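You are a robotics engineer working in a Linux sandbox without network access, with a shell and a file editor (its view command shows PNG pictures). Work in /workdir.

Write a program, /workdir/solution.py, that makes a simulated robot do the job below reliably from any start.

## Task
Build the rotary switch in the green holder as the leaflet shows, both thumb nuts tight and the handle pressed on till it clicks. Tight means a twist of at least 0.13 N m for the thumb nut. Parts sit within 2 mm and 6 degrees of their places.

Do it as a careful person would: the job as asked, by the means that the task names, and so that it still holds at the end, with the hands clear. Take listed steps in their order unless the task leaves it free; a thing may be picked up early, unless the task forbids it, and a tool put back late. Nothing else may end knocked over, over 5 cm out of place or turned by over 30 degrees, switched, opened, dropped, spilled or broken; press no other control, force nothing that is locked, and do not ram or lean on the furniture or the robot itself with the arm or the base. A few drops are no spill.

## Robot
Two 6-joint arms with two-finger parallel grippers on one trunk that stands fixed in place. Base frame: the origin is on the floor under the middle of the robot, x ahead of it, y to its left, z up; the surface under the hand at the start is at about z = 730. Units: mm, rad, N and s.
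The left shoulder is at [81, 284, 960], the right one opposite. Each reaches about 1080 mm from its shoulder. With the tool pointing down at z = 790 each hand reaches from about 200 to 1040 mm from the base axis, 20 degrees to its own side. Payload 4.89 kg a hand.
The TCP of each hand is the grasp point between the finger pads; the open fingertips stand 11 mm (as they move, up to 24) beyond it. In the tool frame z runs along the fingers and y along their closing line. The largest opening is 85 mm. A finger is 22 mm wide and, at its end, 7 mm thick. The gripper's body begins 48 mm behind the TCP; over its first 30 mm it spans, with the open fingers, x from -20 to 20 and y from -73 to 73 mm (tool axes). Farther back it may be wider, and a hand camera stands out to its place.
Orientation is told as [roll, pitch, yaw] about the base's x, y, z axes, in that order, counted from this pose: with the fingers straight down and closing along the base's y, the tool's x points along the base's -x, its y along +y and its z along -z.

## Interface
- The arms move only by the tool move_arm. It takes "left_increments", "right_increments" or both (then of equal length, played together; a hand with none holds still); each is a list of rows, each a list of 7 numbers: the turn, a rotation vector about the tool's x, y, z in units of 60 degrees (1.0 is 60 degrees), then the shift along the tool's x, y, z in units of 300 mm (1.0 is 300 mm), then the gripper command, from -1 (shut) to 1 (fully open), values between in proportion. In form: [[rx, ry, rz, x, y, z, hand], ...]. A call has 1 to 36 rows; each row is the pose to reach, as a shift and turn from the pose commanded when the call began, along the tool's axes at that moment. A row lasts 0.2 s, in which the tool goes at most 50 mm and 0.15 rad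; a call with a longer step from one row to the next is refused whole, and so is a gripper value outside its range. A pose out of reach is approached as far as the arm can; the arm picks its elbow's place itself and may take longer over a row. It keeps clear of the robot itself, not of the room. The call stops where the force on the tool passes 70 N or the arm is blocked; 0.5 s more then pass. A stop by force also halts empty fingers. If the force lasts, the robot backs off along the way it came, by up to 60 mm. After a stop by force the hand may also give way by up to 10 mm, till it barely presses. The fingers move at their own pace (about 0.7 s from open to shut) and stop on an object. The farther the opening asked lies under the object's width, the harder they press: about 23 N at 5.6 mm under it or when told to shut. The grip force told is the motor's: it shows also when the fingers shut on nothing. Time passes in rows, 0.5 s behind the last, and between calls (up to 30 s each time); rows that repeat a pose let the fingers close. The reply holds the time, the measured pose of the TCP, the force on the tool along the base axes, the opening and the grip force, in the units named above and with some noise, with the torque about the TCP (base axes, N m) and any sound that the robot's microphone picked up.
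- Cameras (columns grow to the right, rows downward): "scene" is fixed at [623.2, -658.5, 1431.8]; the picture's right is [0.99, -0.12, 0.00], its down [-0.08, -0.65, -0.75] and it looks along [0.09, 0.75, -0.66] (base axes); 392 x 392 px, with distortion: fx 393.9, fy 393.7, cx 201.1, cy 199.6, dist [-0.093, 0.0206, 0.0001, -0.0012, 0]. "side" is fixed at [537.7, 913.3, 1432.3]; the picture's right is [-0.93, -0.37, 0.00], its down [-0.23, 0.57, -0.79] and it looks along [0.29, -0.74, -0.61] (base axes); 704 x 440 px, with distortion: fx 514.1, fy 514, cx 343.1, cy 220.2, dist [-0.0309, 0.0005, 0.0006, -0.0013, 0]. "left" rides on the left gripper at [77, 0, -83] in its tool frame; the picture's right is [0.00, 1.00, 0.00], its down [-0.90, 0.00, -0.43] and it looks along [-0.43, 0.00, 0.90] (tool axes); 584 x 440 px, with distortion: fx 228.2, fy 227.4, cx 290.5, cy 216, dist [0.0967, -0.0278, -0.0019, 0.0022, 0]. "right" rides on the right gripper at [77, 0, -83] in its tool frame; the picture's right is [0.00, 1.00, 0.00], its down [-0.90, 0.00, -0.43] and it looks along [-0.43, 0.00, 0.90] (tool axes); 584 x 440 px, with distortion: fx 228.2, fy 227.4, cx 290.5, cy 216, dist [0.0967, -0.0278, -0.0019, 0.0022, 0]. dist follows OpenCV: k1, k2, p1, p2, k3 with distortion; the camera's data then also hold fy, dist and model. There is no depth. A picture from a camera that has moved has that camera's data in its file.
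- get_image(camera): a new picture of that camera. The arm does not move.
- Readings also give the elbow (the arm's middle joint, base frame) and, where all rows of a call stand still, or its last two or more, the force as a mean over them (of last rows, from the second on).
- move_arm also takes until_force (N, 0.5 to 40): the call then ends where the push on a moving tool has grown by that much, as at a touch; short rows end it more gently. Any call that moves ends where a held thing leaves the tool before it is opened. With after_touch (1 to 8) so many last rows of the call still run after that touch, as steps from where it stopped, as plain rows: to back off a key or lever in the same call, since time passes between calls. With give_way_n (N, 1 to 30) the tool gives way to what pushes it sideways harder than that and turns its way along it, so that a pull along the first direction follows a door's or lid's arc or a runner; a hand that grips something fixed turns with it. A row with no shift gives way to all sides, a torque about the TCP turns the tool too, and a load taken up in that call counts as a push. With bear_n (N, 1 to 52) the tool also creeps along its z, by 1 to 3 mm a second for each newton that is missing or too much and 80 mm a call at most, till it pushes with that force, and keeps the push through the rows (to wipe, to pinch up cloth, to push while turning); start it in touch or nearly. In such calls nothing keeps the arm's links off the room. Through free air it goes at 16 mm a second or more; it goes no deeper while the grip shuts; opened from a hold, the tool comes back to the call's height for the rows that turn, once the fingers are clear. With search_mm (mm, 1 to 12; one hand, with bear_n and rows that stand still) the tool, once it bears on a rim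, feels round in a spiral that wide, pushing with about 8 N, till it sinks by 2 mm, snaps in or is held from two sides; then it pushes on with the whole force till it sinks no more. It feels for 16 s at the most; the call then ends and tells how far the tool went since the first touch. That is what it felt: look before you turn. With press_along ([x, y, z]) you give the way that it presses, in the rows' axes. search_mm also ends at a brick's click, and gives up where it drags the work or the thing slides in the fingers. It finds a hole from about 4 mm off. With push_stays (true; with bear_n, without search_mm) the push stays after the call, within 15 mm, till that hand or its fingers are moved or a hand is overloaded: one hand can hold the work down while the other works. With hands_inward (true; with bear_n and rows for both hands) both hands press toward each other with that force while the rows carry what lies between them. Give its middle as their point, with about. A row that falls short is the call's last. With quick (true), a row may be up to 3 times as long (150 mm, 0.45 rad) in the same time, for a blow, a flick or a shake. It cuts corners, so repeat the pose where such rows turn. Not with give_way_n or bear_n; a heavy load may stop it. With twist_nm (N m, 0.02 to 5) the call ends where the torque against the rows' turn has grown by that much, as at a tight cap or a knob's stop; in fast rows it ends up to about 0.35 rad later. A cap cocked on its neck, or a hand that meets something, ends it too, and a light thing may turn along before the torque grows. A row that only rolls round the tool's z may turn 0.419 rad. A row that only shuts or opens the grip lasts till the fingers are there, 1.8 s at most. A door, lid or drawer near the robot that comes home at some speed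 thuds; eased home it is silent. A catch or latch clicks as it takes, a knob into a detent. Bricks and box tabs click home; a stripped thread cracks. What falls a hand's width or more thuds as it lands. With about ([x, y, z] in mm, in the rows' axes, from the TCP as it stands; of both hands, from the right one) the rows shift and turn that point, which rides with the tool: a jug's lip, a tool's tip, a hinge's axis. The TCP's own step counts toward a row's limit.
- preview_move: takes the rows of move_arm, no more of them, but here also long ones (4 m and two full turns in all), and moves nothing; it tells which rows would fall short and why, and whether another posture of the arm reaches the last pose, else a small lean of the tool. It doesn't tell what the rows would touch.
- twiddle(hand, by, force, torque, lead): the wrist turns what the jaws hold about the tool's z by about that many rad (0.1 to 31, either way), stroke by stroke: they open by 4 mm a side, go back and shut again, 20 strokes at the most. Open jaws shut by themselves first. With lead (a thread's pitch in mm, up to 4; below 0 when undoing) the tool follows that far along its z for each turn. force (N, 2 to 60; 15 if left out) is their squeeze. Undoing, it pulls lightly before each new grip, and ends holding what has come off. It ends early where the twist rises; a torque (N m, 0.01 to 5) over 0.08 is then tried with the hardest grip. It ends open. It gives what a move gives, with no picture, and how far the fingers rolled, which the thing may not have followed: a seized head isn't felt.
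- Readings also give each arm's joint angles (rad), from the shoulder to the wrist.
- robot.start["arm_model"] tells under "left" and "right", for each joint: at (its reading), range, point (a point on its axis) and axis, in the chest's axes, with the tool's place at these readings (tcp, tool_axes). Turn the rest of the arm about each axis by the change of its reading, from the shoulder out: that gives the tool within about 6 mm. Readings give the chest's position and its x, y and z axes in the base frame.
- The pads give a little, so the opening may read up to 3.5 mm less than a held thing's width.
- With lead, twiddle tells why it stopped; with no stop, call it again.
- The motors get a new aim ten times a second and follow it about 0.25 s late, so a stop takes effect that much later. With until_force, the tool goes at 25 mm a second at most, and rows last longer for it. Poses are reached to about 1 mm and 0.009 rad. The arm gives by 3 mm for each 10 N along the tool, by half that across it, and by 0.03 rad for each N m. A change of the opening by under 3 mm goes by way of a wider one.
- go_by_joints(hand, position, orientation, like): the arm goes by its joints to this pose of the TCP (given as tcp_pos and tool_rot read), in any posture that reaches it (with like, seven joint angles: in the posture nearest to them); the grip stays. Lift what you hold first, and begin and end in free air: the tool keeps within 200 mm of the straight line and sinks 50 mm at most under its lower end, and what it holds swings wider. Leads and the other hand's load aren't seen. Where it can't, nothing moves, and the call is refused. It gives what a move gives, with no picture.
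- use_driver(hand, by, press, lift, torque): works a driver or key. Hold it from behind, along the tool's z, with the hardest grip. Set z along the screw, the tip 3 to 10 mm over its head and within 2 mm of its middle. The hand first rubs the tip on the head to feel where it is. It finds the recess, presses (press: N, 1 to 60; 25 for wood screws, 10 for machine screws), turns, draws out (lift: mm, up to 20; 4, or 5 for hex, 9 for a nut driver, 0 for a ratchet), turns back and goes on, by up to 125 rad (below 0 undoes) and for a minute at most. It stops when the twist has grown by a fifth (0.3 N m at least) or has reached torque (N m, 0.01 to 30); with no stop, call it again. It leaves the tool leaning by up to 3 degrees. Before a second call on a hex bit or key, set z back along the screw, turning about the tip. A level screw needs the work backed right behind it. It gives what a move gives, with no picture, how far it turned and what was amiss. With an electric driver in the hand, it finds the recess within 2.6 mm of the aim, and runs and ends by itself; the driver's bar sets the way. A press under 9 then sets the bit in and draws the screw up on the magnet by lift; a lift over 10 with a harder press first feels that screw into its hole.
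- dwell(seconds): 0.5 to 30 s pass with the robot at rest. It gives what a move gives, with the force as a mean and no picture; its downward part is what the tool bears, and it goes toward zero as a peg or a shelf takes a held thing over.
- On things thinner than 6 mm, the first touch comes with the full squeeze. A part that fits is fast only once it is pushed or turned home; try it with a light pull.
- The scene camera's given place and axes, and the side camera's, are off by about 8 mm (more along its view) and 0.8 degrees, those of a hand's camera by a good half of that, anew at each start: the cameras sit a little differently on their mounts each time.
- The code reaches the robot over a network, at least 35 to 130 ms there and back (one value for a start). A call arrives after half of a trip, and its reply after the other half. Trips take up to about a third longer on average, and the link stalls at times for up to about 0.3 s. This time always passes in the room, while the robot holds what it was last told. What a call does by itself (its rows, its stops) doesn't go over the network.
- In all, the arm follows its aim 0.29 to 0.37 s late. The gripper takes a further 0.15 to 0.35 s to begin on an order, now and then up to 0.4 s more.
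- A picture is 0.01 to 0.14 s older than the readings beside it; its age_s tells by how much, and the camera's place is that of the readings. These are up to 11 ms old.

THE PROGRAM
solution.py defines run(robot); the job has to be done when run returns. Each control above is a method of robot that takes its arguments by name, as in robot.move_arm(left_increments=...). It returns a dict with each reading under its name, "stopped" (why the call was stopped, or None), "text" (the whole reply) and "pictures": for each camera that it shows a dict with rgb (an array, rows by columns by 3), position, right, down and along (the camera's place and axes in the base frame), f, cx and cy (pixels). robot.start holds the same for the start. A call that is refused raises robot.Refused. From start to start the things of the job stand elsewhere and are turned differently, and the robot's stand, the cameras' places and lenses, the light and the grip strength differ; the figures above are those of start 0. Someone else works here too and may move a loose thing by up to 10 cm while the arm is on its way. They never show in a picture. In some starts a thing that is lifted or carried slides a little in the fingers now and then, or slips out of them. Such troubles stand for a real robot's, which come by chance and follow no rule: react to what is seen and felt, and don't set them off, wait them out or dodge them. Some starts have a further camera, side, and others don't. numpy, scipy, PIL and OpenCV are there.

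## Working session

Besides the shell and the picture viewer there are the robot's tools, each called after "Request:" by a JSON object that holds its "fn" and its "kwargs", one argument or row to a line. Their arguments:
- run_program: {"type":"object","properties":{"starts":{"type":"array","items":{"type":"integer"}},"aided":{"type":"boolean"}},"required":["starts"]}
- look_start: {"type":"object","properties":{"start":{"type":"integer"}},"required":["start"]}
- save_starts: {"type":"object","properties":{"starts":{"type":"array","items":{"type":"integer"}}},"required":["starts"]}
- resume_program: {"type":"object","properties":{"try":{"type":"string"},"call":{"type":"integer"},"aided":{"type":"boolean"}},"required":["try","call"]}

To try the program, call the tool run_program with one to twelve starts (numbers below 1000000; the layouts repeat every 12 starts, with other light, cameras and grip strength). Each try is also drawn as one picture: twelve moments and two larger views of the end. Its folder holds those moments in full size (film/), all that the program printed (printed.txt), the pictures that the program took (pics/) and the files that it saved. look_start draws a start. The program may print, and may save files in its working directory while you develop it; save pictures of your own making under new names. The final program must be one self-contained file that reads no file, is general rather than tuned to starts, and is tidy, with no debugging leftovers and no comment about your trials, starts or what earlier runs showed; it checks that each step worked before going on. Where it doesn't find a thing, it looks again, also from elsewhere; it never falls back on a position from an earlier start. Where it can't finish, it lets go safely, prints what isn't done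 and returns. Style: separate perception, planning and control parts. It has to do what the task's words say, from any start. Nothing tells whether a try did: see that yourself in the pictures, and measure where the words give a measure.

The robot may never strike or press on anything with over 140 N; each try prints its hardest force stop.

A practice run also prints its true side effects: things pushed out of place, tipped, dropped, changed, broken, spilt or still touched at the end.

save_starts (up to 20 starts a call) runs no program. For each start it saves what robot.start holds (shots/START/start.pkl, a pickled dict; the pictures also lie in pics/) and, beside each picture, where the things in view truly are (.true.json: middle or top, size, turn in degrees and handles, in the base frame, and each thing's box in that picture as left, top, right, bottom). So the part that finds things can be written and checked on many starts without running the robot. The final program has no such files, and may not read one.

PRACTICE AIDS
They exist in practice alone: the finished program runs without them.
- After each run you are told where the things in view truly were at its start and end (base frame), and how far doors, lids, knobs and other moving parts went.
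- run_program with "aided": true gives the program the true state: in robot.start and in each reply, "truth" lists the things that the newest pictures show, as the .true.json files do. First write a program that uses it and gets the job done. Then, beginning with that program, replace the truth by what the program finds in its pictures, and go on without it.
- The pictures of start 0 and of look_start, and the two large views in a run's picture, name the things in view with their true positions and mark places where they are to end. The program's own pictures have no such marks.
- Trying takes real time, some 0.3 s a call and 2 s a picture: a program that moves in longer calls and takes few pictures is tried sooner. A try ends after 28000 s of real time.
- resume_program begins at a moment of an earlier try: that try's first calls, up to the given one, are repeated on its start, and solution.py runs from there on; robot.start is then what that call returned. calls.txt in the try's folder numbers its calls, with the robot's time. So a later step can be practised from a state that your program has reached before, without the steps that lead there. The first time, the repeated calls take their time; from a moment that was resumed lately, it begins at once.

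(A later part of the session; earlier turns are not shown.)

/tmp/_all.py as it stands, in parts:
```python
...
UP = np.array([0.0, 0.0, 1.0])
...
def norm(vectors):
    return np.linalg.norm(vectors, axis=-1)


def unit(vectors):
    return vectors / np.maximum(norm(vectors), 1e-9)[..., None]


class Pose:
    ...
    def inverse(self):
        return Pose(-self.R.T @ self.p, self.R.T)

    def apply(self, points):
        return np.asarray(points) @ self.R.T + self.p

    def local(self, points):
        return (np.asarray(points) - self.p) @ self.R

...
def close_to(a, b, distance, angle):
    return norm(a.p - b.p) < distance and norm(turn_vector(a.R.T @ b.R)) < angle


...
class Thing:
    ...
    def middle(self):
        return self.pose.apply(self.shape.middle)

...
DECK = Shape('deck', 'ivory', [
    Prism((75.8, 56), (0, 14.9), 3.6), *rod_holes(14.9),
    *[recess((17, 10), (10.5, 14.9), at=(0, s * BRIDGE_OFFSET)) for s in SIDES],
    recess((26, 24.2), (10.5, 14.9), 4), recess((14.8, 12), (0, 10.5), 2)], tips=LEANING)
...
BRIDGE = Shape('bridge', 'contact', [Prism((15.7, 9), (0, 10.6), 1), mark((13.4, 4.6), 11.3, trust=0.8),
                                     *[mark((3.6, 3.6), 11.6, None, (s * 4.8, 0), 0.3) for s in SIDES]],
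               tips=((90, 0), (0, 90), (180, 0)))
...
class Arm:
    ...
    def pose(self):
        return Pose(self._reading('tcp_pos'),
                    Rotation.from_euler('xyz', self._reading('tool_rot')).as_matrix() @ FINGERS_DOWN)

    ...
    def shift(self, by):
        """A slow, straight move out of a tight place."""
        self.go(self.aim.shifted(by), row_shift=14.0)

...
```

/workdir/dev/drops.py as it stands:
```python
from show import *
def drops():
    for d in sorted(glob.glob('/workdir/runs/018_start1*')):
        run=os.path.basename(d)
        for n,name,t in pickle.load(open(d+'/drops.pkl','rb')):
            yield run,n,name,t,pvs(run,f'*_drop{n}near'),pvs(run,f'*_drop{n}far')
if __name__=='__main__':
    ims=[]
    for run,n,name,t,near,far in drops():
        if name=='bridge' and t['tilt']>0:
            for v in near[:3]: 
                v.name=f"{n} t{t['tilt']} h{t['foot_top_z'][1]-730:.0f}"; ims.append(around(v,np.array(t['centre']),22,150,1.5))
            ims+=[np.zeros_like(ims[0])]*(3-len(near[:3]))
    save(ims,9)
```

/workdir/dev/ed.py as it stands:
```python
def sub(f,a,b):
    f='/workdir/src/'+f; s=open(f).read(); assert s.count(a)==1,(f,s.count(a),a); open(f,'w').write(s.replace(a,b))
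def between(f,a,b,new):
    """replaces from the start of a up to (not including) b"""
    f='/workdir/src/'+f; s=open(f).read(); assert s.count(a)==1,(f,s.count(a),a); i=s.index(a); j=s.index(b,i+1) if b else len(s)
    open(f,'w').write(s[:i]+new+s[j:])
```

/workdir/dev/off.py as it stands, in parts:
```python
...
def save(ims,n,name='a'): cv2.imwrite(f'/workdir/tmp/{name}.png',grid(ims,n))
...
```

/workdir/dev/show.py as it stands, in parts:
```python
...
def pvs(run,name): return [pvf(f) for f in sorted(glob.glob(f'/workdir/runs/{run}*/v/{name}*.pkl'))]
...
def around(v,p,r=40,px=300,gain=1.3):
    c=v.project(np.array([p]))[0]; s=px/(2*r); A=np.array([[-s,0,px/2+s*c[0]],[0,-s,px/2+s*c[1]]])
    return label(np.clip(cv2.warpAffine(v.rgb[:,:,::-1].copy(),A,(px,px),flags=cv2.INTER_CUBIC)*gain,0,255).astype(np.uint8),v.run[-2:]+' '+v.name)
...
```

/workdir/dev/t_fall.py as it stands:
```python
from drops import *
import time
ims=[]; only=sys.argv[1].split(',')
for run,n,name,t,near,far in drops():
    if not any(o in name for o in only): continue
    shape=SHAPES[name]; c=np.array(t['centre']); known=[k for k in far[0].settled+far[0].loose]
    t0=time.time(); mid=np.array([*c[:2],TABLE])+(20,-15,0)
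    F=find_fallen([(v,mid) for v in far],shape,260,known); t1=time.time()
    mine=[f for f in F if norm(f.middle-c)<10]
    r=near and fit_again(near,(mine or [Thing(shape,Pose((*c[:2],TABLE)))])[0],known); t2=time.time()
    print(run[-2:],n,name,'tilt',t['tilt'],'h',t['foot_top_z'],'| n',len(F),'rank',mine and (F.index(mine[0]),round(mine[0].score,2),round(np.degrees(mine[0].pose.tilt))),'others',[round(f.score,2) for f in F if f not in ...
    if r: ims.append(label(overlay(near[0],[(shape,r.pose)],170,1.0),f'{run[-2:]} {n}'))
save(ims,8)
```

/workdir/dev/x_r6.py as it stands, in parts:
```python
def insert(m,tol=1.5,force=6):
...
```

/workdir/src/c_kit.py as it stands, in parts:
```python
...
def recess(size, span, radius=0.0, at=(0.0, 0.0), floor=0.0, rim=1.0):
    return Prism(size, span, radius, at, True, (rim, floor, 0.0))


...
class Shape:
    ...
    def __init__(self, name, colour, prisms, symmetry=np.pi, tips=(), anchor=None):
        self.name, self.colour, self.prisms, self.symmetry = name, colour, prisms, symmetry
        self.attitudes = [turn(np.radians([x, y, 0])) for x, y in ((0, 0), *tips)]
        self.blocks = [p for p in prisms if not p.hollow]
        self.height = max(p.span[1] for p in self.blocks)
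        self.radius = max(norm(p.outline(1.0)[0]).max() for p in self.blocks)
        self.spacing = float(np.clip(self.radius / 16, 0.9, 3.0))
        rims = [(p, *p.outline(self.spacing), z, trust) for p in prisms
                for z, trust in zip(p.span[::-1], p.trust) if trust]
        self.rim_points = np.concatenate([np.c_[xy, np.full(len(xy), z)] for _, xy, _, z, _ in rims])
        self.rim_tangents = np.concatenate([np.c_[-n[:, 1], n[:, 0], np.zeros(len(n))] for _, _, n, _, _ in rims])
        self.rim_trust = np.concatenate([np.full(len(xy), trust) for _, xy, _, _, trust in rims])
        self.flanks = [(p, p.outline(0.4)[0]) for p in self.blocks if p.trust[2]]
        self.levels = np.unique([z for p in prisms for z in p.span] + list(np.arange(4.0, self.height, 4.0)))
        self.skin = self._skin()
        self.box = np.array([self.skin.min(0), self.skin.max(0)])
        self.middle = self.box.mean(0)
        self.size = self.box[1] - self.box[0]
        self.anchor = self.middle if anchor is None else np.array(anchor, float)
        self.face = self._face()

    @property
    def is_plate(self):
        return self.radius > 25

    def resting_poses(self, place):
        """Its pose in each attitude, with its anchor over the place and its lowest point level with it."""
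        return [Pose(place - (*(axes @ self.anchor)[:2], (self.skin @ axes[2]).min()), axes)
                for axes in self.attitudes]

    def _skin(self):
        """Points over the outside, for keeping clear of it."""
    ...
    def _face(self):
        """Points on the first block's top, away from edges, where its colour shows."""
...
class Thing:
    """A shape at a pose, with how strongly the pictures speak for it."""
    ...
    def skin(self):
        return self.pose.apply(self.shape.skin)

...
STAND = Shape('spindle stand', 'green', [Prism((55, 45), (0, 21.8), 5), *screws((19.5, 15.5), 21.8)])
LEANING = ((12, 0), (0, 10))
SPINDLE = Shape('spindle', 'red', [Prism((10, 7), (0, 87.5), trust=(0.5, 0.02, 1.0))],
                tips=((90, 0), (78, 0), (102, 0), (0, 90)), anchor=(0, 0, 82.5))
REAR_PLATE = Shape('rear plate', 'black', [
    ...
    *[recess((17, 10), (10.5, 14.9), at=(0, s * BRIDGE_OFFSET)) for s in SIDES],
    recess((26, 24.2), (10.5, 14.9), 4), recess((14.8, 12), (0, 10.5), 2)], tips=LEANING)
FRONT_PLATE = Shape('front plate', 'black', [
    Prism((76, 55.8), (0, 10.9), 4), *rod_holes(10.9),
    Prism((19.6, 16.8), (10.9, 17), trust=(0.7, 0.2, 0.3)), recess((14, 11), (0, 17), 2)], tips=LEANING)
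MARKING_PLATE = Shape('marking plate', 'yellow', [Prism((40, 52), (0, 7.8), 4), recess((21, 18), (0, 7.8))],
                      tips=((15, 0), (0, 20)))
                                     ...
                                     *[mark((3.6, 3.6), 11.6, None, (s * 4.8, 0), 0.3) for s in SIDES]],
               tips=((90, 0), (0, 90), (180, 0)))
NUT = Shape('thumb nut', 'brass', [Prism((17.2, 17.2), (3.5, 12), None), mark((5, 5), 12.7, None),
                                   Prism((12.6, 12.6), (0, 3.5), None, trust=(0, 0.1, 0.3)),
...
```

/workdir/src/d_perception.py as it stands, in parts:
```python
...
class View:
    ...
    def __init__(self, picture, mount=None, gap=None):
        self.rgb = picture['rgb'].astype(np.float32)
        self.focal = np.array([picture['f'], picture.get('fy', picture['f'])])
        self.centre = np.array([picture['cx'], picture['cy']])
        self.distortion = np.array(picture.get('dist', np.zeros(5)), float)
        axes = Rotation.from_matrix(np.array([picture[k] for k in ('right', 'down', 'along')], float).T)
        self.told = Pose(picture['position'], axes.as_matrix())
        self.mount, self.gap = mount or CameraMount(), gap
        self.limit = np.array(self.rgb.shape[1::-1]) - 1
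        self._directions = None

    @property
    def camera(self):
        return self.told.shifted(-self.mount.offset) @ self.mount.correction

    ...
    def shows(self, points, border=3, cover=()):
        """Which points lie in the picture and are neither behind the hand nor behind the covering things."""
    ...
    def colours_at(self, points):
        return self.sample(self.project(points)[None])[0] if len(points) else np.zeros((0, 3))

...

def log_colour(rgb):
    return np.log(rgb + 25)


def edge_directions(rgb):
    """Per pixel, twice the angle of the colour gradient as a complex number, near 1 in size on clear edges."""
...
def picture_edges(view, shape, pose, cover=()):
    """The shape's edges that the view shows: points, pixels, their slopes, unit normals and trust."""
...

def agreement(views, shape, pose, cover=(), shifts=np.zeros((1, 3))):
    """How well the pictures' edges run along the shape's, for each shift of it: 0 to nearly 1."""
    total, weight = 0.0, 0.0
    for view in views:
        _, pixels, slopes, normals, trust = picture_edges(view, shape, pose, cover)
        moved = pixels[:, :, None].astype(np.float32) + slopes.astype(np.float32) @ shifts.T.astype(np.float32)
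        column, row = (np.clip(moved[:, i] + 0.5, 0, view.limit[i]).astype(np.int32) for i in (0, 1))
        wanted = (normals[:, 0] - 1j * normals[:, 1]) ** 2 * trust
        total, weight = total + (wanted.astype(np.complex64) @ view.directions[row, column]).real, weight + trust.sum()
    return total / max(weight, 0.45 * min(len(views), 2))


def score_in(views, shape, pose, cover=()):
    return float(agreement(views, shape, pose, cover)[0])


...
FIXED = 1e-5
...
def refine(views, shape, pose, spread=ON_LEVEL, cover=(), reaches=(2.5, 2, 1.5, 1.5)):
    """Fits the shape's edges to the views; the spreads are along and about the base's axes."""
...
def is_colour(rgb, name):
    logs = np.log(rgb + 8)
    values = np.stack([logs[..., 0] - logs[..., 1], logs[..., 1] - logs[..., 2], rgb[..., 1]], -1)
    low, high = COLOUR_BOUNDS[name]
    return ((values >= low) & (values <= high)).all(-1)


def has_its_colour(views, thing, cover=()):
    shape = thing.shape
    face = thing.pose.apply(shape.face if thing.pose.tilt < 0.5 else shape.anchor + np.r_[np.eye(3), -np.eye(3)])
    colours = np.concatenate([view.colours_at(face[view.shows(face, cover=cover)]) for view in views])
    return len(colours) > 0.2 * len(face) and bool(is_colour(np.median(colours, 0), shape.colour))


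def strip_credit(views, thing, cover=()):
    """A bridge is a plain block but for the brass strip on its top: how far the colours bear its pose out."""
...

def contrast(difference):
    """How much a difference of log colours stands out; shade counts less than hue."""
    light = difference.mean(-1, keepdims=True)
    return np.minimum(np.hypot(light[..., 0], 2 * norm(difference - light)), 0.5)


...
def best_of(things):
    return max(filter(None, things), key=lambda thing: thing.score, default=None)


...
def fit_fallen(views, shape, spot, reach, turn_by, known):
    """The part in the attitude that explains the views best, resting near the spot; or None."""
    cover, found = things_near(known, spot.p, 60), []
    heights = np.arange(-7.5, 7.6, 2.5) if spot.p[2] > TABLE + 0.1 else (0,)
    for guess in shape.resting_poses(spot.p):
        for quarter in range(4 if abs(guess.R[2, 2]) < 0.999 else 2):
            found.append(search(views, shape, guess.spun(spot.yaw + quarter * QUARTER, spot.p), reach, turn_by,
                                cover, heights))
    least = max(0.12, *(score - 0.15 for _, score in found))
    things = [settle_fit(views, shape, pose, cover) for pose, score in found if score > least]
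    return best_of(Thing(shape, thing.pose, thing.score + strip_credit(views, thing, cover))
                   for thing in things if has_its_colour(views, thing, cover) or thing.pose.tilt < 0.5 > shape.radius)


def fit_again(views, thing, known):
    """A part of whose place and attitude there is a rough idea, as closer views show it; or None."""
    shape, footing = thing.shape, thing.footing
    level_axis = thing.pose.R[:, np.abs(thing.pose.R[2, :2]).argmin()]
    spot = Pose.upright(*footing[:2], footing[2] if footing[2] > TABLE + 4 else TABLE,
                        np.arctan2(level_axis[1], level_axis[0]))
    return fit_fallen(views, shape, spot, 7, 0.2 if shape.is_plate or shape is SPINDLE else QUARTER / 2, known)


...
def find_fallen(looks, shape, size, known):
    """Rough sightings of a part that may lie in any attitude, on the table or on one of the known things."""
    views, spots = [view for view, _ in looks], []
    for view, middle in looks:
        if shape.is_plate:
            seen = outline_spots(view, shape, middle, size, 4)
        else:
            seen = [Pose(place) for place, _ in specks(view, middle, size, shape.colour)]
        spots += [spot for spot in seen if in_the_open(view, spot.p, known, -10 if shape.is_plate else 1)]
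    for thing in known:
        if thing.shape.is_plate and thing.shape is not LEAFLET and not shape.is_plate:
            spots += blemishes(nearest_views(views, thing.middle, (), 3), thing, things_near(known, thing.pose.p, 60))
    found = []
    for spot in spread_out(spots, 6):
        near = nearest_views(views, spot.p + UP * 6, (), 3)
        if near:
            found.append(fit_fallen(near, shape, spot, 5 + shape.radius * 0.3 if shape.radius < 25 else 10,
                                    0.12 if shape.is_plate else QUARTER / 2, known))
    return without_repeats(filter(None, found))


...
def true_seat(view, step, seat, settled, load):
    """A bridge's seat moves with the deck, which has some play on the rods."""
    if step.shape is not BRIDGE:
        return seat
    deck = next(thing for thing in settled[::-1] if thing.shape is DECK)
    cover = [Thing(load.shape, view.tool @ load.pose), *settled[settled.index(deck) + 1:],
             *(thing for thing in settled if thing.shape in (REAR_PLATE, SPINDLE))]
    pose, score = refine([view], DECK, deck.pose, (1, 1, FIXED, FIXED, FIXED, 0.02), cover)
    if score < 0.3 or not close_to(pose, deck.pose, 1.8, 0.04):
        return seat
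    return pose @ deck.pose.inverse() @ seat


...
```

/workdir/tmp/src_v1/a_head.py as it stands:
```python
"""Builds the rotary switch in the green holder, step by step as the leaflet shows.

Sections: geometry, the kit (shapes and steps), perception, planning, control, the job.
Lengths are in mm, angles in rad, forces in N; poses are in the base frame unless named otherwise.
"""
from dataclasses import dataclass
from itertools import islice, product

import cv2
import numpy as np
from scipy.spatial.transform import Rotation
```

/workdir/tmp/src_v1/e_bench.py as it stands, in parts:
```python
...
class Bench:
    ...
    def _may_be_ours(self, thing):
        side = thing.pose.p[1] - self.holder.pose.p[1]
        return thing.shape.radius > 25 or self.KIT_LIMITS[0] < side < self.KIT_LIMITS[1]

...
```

View /workdir/tmp/a.png

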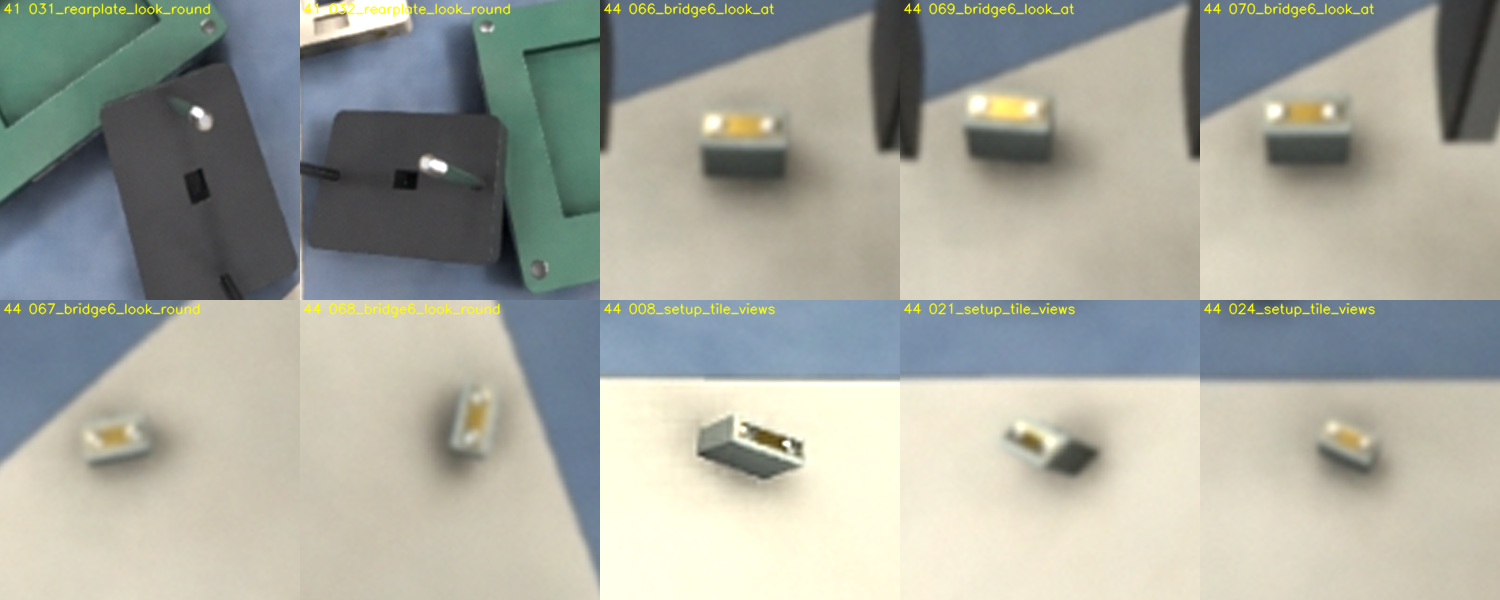

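```bash
cd /workdir/dev; python - <<'E'
from ed import *
sub('d_perception.py'," or thing.pose.tilt < 0.5 > shape.radius)",")")
between('d_perception.py',"    pose, score = refine([view], DECK",None,'''    seen = refine([view], DECK, deck.pose, (1, 1, FIXED, FIXED, FIXED, 0.02), cover)
    if seen.score < 0.3 or not close_to(seen.pose, deck.pose, 1.8, 0.04):
        return seat
    return seen.pose @ deck.pose.inverse() @ seat


def seated_pose(views, thing, settled):
    """The fitted part as the views show it."""
    return refine(views, thing.shape, thing.pose, (2, 2, 1, 0.03, 0.03, 0.05), settled, (3, 2, 1.5, 1.5))
''')
sub('e_bench.py',"thing.shape.radius > 25","thing.shape.is_plate")
E
cat lib.py | head -20; cat > /tmp/a.py <<'E'
import sys; sys.path.insert(0,'/workdir/dev')
from show import *
Y=lambda v,P: log_colour(v.colours_at(P))@(0.5,0.5,-1)
for run in sorted(glob.glob('/workdir/runs/01[79]_*')):
    run=os.path.basename(run); V=pvs(run,'0*setup_tile*'); L=pvs(run,'*look_at')
    if not L: continue
    B=[t for t in L[0].loose if t.shape is BRIDGE and t.score>.4]; S=[];P=[];N=[]
    for v in V+L:
        for t in (B if v in V else [t for t in v.loose if t.shape is BRIDGE and t.score>.4]):
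            if not v.shows(t.middle[None],15)[0] or norm(v.camera.p-t.middle)>300: continue
            e=unit(t.pose.local(v.camera.p))
            S.append(Y(v,t.pose.apply([(x,0,11.2) for x in (-2,0,2)])).mean())
            for k in (0,1):
                if abs(e[k])>.35: p=np.array([0,0,5.]); p[k]=np.sign(e[k])*BRIDGE.size[k]/2; P.append(Y(v,t.pose.apply([p]))[0])
    print(run,len(S),'strip',np.percentile(S,[2,10,50,90]).round(2),'plain',np.percentile(P,[10,50,90,98]).round(2))
E
python /tmp/a.py
```

```text
import glob,os,sys,pickle,numpy as np
np.set_printoptions(suppress=True,precision=2,linewidth=200)
def source(): return ''.join(open(f).read() for f in sorted(glob.glob('/workdir/src/*.py')))
_s=source(); open('/tmp/_all.py','w').write(_s)
exec(compile(_s,'/tmp/_all.py','exec'))
017_start24 23 strip [0.03 0.04 0.47 0.66] plain [-0.07 -0.03  0.11  0.12]
017_start26 20 strip [0.03 0.21 0.57 0.63] plain [-0.05 -0.03  0.06  0.07]
017_start27 31 strip [0.02 0.39 0.6  0.71] plain [-0.08 -0.03  0.05  0.08]
017_start28 27 strip [0.1  0.2  0.67 0.75] plain [-0.01  0.03  0.07  0.08]
017_start31 33 strip [0.02 0.14 0.6  0.72] plain [-0.05 -0.02 -0.    0.02]
017_start34 26 strip [0.46 0.51 0.64 0.7 ] plain [-0.05 -0.02  0.05  0.08]
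019_start41 20 strip [0.1  0.11 0.56 0.65] plain [-0.04  0.01  0.08  0.11]
019_start43 29 strip [0.   0.06 0.56 0.67] plain [-0.04  0.02  0.09  0.1 ]
019_start44 28 strip [0.02 0.06 0.48 0.61] plain [-0.08 -0.05  0.1   0.11]
019_start45 23 strip [0.08 0.14 0.55 0.66] plain [-0.08 -0.04  0.02  0.03]
```

```bash
cd /workdir/dev; python - <<'E'
from ed import *
sub('a_head.py',"from dataclasses import dataclass\n","from dataclasses import dataclass\nfrom functools import cached_property\n")
sub('d_perception.py',"        self._directions = None\n\n    @property\n    def camera","\n    @property\n    def camera")
between('d_perception.py',"    @property\n    def directions","def log_colour",'''    def cells(self, pixels, slopes, shifts):
        """Rows and columns to which each of the shifts takes each of the pixels."""
        moved = pixels[:, :, None].astype(np.float32) + slopes.astype(np.float32) @ shifts.T.astype(np.float32)
        return tuple(np.clip(moved[:, i] + 0.5, 0, self.limit[i]).astype(np.int32) for i in (1, 0))

    @cached_property
    def directions(self):
        return edge_directions(self.rgb)

    @cached_property
    def brassiness(self):
        return np.clip((log_colour(self.rgb) @ (0.5, 0.5, -1) - 0.25) / 0.15, 0, 1)


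''')
between('d_perception.py',"def agreement(","def score_in",'''def strip_credit(view, pose, cover, shifts):
    """A bridge is a plain block but for the brass strip on its top: how far the colours bear out each shift."""
    normals = np.repeat(np.r_[np.eye(3), -np.eye(3)], 3, 0)
    lengthwise = np.tile(np.outer((-2.2, 0, 2.2), (1, 0, 0)), (6, 1)) * (normals[:, :1] == 0)
    points = pose.apply(BRIDGE.middle + UP * 0.4 + normals * BRIDGE.size / 2 + lengthwise)
    facing = (unit(view.camera.p - points) * (normals @ pose.R.T)).sum(1) > 0.35
    keep = facing & view.shows(points, cover=cover)
    brass = view.brassiness[view.cells(*view.slopes(points[keep]), shifts)]
    return np.where(normals[keep, 2:] > 0, 0.2 * brass - 0.04, -0.15 * brass).sum(0) / 3


def agreement(views, shape, pose, cover=(), shifts=np.zeros((1, 3))):
    """How well the pictures' edges run along the shape's, for each shift of it: 0 to nearly 1."""
    total, weight = 0.0, 0.0
    for view in views:
        _, pixels, slopes, normals, trust = picture_edges(view, shape, pose, cover)
        wanted = (normals[:, 0] - 1j * normals[:, 1]) ** 2 * trust
        total = total + (wanted.astype(np.complex64) @ view.directions[view.cells(pixels, slopes, shifts)]).real
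        weight += trust.sum()
        if shape is BRIDGE:
            total = total + trust.sum() * strip_credit(view, pose, cover, shifts)
    return total / max(weight, 0.45 * min(len(views), 2))


''')
between('d_perception.py',"def has_its_colour","def contrast",'''def has_its_colour(views, thing, cover=()):
    points = thing.pose.apply(thing.shape.face if thing.pose.tilt < 0.5 else thing.shape.girdle)
    colours = np.concatenate([view.colours_at(points[view.shows(points, cover=cover)]) for view in views])
    return len(colours) > 0.2 * len(points) and bool(is_colour(np.median(colours, 0), thing.shape.colour))


''')
between('d_perception.py',"    return best_of(Thing(shape, thing.pose, thing.score + strip","def fit_again",'''    return best_of(thing for thing in things if has_its_colour(views, thing, cover))


''')
sub('c_kit.py',"        self.face = self._face()\n","        self.face = self._face()\n        self.girdle = 0.8 * self.skin[np.abs(self.skin[:, 2] - self.anchor[2]) < 4] + 0.2 * self.anchor\n")
sub('c_kit.py',"LEANING = ((12, 0), (0, 10))\n","LEANING = ((12, 0), (0, 10))\nOVERTURNED = ((90, 0), (0, 90), (180, 0))\n")
sub('c_kit.py',"recess((14.8, 12), (0, 10.5), 2)], tips=LEANING)","recess((14.8, 12), (0, 10.5), 2)], tips=LEANING + OVERTURNED)")
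sub('c_kit.py',"recess((14, 11), (0, 17), 2)], tips=LEANING)","recess((14, 11), (0, 17), 2)],\n    tips=LEANING + OVERTURNED)")
sub('c_kit.py',"               tips=((90, 0), (0, 90), (180, 0)))\nNUT","               tips=OVERTURNED)\nNUT")
E
sed -i 's/,round(strip_credit(near,r),2)//' t_fall.py
(python t_fall.py bridge > /tmp/b1.txt 2>&1; cp ../tmp/a.png ../tmp/b.png) & (sleep 1; python t_fall.py cam,spindle,marking > /tmp/b2.txt 2>&1); wait; cat /tmp/b1.txt /tmp/b2.txt | sed 's/np.float64//g'
```

```text
Still running in the background as job /tmp/bash_jobs.1000/10786984d597 (pid 5883).
```

```bash
cat /tmp/bash_jobs.1000/10786984d597/stdout | sed -E 's/contact //; s/ h \[/ h[/' | cut -c1-170
```

```text
10 2 bridge tilt 180 h[730.0, 741.0] | n 6 rank (0, 0.62, 180) others [0.38, 0.36, 0.35] | near (180, 0.61, [0.1, -0.2, 0.3]) 13+4s
10 4 bridge tilt 0 h[730.0, 741.0] | n 11 rank (0, 0.65, 90) others [0.64, 0.41, 0.39] | near (0, 0.69, [0.0, -0.6, 0.3]) 32+4s
10 7 bridge tilt 0 h[730.0, 741.0] | n 13 rank (1, 0.59, 0) others [0.59, 0.4, 0.39] | near (0, 0.56, [0.2, 0.4, 0.3]) 38+3s
10 9 bridge tilt 0 h[730.0, 741.0] | n 6 rank (0, 0.62, 180) others [0.6, 0.42, 0.33] | near (0, 0.73, [-0.1, 0.2, 0.3]) 21+4s
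10 10 bridge tilt 180 h[730.0, 741.0] | n 10 rank (0, 0.74, 180) others [0.56, 0.56, 0.5] | near (180, 0.77, [-0.4, 0.1, 0.3]) 34+4s
13 2 bridge tilt 90 h[730.0, 739.0] | n 6 rank (1, 0.65, 90) others [0.71, 0.42, 0.23] | near (90, 0.72, [0.6, 0.8, 0.5]) 18+4s
13 4 bridge tilt 0 h[730.0, 741.0] | n 10 rank (0, 0.63, 0) others [0.62, 0.54, 0.47] | near (0, 0.74, [0.1, -0.0, 0.3]) 36+5s
13 5 bridge tilt 0 h[730.0, 741.0] | n 7 rank (0, 0.67, 0) others [0.62, 0.5, 0.45] | near (0, 0.74, [0.4, 1.0, 0.3]) 37+6s
13 8 bridge tilt 57 h[729.0, 743.0] | n 13 rank (8, 0.37, 90) others [0.5, 0.49, 0.49] | near (90, 0.47, [-1.1, 0.9, -1.5]) 42+6s
14 0 bridge tilt 90 h[730.0, 739.0] | n 10 rank (1, 0.46, 90) others [0.48, 0.25, 0.2] | near (90, 0.61, [-0.1, 0.4, 0.5]) 19+3s
14 1 bridge tilt 180 h[730.0, 741.0] | n 17 rank (0, 0.76, 180) others [0.48, 0.45, 0.41] | near (180, 0.8, [-0.0, 0.1, 0.3]) 34+3s
14 3 bridge tilt 180 h[730.0, 741.0] | n 19 rank (0, 0.78, 180) others [0.48, 0.46, 0.4] | near (180, 0.78, [0.1, -0.1, 0.3]) 44+4s
14 6 bridge tilt 0 h[730.0, 741.0] | n 25 rank (1, 0.53, 90) others [0.55, 0.5, 0.48] | near (180, 0.46, [-8.0, 3.2, 0.3]) 57+5s
14 8 bridge tilt 0 h[730.0, 741.0] | n 24 rank (0, 0.73, 0) others [0.54, 0.53, 0.52] | near (180, 0.7, [0.2, -0.7, 0.3]) 64+5s
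14 10 bridge tilt 90 h[730.0, 739.0] | n 29 rank (1, 0.52, 180) others [0.53, 0.5, 0.49] | near (180, 0.57, [-0.2, -0.1, 1.3]) 72+6s
15 4 bridge tilt 90 h[730.0, 739.0] | n 27 rank (1, 0.71, 90) others [0.71, 0.69, 0.45] | near (90, 0.73, [-0.7, 0.1, 0.5]) 69+4s
15 5 bridge tilt 90 h[730.0, 746.0] | n 26 rank (0, 0.58, 90) others [0.48, 0.47, 0.45] | near (90, 0.63, [-0.6, 0.1, -0.2]) 85+5s
15 6 bridge tilt 0 h[730.0, 741.0] | n 29 rank (0, 0.54, 90) others [0.5, 0.49, 0.48] | near (90, 0.47, [-10.2, -0.2, -0.5]) 87+5s
15 7 bridge tilt 90 h[730.0, 739.0] | n 23 rank [] others [0.53, 0.47, 0.46] | near (90, 0.6, [0.4, 0.6, 0.5]) 66+4s
19 1 bridge tilt 90 h[730.0, 739.0] | n 7 rank (0, 0.71, 90) others [0.63, 0.41, 0.35] | near (90, 0.74, [0.5, 0.3, 0.5]) 14+3s
19 2 bridge tilt 90 h[730.0, 739.0] | n 8 rank (0, 0.59, 90) others [0.4, 0.4, 0.37] | near (90, 0.65, [1.2, -0.5, 0.5]) 9+2s
19 5 bridge tilt 90 h[730.0, 746.0] | n 14 rank (1, 0.48, 90) others [0.56, 0.46, 0.41] | near (90, 0.45, [0.4, 0.9, -0.2]) 16+3s
19 9 bridge tilt 0 h[730.0, 741.0] | n 10 rank (0, 0.71, 0) others [0.56, 0.52, 0.48] | near (0, 0.74, [-0.2, -0.1, 0.3]) 13+2s
19 10 bridge tilt 90 h[730.0, 746.0] | n 9 rank (0, 0.62, 90) others [0.48, 0.47, 0.45] | near (90, 0.66, [-0.0, 0.2, -0.1]) 13+2s
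19 11 bridge tilt 90 h[730.0, 739.0] | n 10 rank [] others [0.48, 0.45, 0.4] | near (90, 0.65, [0.4, -0.3, 0.5]) 12+2s
10 0 yellow cam tilt 0 h[730.0, 741.0] | n 1 rank (0, 0.72, 0) others [] | near (0, 0.73, [-0.1, -0.1, 0.4]) 3+2s
10 5 blue cam tilt 180 h[730.0, 741.0] | n 1 rank (0, 0.71, 0) others [] | near (0, 0.75, [-0.5, -0.3, 0.4]) 13+2s
10 11 red cam tilt 180 h[730.0, 741.0] | n 1 rank (0, 0.69, 0) others [] | near (0, 0.73, [-0.1, 0.4, 0.4]) 22+2s
10 12 marking plate tilt 0 h[730.0, 738.0] | n 1 rank (0, 0.73, 0) others [] | near (0, 0.74, [0.0, 0.1, -0.1]) 9+3s
10 13 spindle tilt 104 h[730.0, 758.0] | n 0 rank [] others [] | near None 208+10s
13 7 yellow cam tilt 180 h[730.0, 741.0] | n 2 rank (0, 0.68, 0) others [0.29] | near (0, 0.7, [-0.1, 0.0, 0.4]) 17+2s
13 10 red cam tilt 0 h[730.0, 741.0] | n 1 rank (0, 0.67, 0) others [] | near (0, 0.67, [0.5, 0.5, 0.4]) 12+3s
13 11 blue cam tilt 90 h[728.0, 752.0] | n 0 rank [] others [] | near [] 7+0s
/tmp/_all.py:241: RuntimeWarning: divide by zero encountered in divide
  return (x / a) ** 2 + (y / b) ** 2 <= 1
13 12 marking plate tilt 0 h[730.0, 738.0] | n 2 rank (0, 0.73, 0) others [0.15] | near (0, 0.75, [-0.1, 0.5, -0.1]) 5+3s
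13 13 spindle tilt 90 h[730.0, 737.0] | n 2 rank (0, 0.57, 93) others [0.27] | near (102, 0.59, [0.8, 0.6, 9.5]) 40+7s
14 4 yellow cam tilt 180 h[730.0, 741.0] | n 2 rank (0, 0.72, 0) others [0.28] | near (0, 0.76, [-0.2, -0.5, 0.4]) 3+1s
14 5 red cam tilt 90 h[739.0, 760.0] | n 1 rank (0, 0.56, 90) others [] | near (90, 0.69, [0.1, -0.1, 0.3]) 7+4s
14 11 blue cam tilt 0 h[730.0, 741.0] | n 1 rank (0, 0.75, 0) others [] | near (0, 0.76, [0.2, -0.5, 0.4]) 1+2s
14 12 marking plate tilt 19 h[730.0, 755.0] | n 1 rank (0, 0.72, 15) others [] | near (15, 0.69, [-0.1, -0.4, -1.5]) 11+2s
14 13 spindle tilt 105 h[730.0, 759.0] | n 4 rank (0, 0.59, 78) others [0.37, 0.17, 0.15] | near (102, 0.63, [0.6, -0.1, -1.5]) 249+13s
15 0 yellow cam tilt 0 h[730.0, 741.0] | n 1 rank (0, 0.78, 0) others [] | near (0, 0.8, [0.1, -0.1, 0.4]) 7+2s
19 0 yellow cam tilt 0 h[730.0, 741.0] | n 1 rank (0, 0.76, 0) others [] | near (0, 0.78, [0.5, 0.1, 0.4]) 6+3s
19 3 blue cam tilt 0 h[730.0, 741.0] | n 1 rank (0, 0.71, 0) others [] | near (0, 0.75, [0.6, -0.4, 0.4]) 1+2s
19 6 red cam tilt 180 h[730.0, 741.0] | n 1 rank (0, 0.75, 0) others [] | near (0, 0.76, [-0.0, -0.8, 0.4]) 19+3s
19 12 marking plate tilt 0 h[730.0, 738.0] | n 1 rank (0, 0.73, 0) others [] | near (0, 0.75, [0.2, -0.6, -0.1]) 6+3s
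19 13 spindle tilt 90 h[730.0, 737.0] | n 1 rank (0, 0.76, 90) others [] | near (90, 0.77, [-0.2, -0.3, 0.5]) 226+13s
```

```bash
cd /workdir/dev; cat > /tmp/a.py <<'E'
import sys; sys.path.insert(0,'/workdir/dev')
from drops import *
ims=[]
for run,n,name,t,near,far in drops():
    k=(run[-2:],n)
    if k in (('14',6),('14',8),('14',10),('15',6),('15',7),('13',8),('10',13),('13',13)):
        r=60 if n==13 else 24
        row=[around(v,np.array(t['centre']),r,190,1.3) for v in near[:3]+far[:1]]
        ims+=row+[np.zeros_like(row[0])]*(4-len(row))
save(ims,8)
E
python /tmp/a.py
```

```text
(no output)
```

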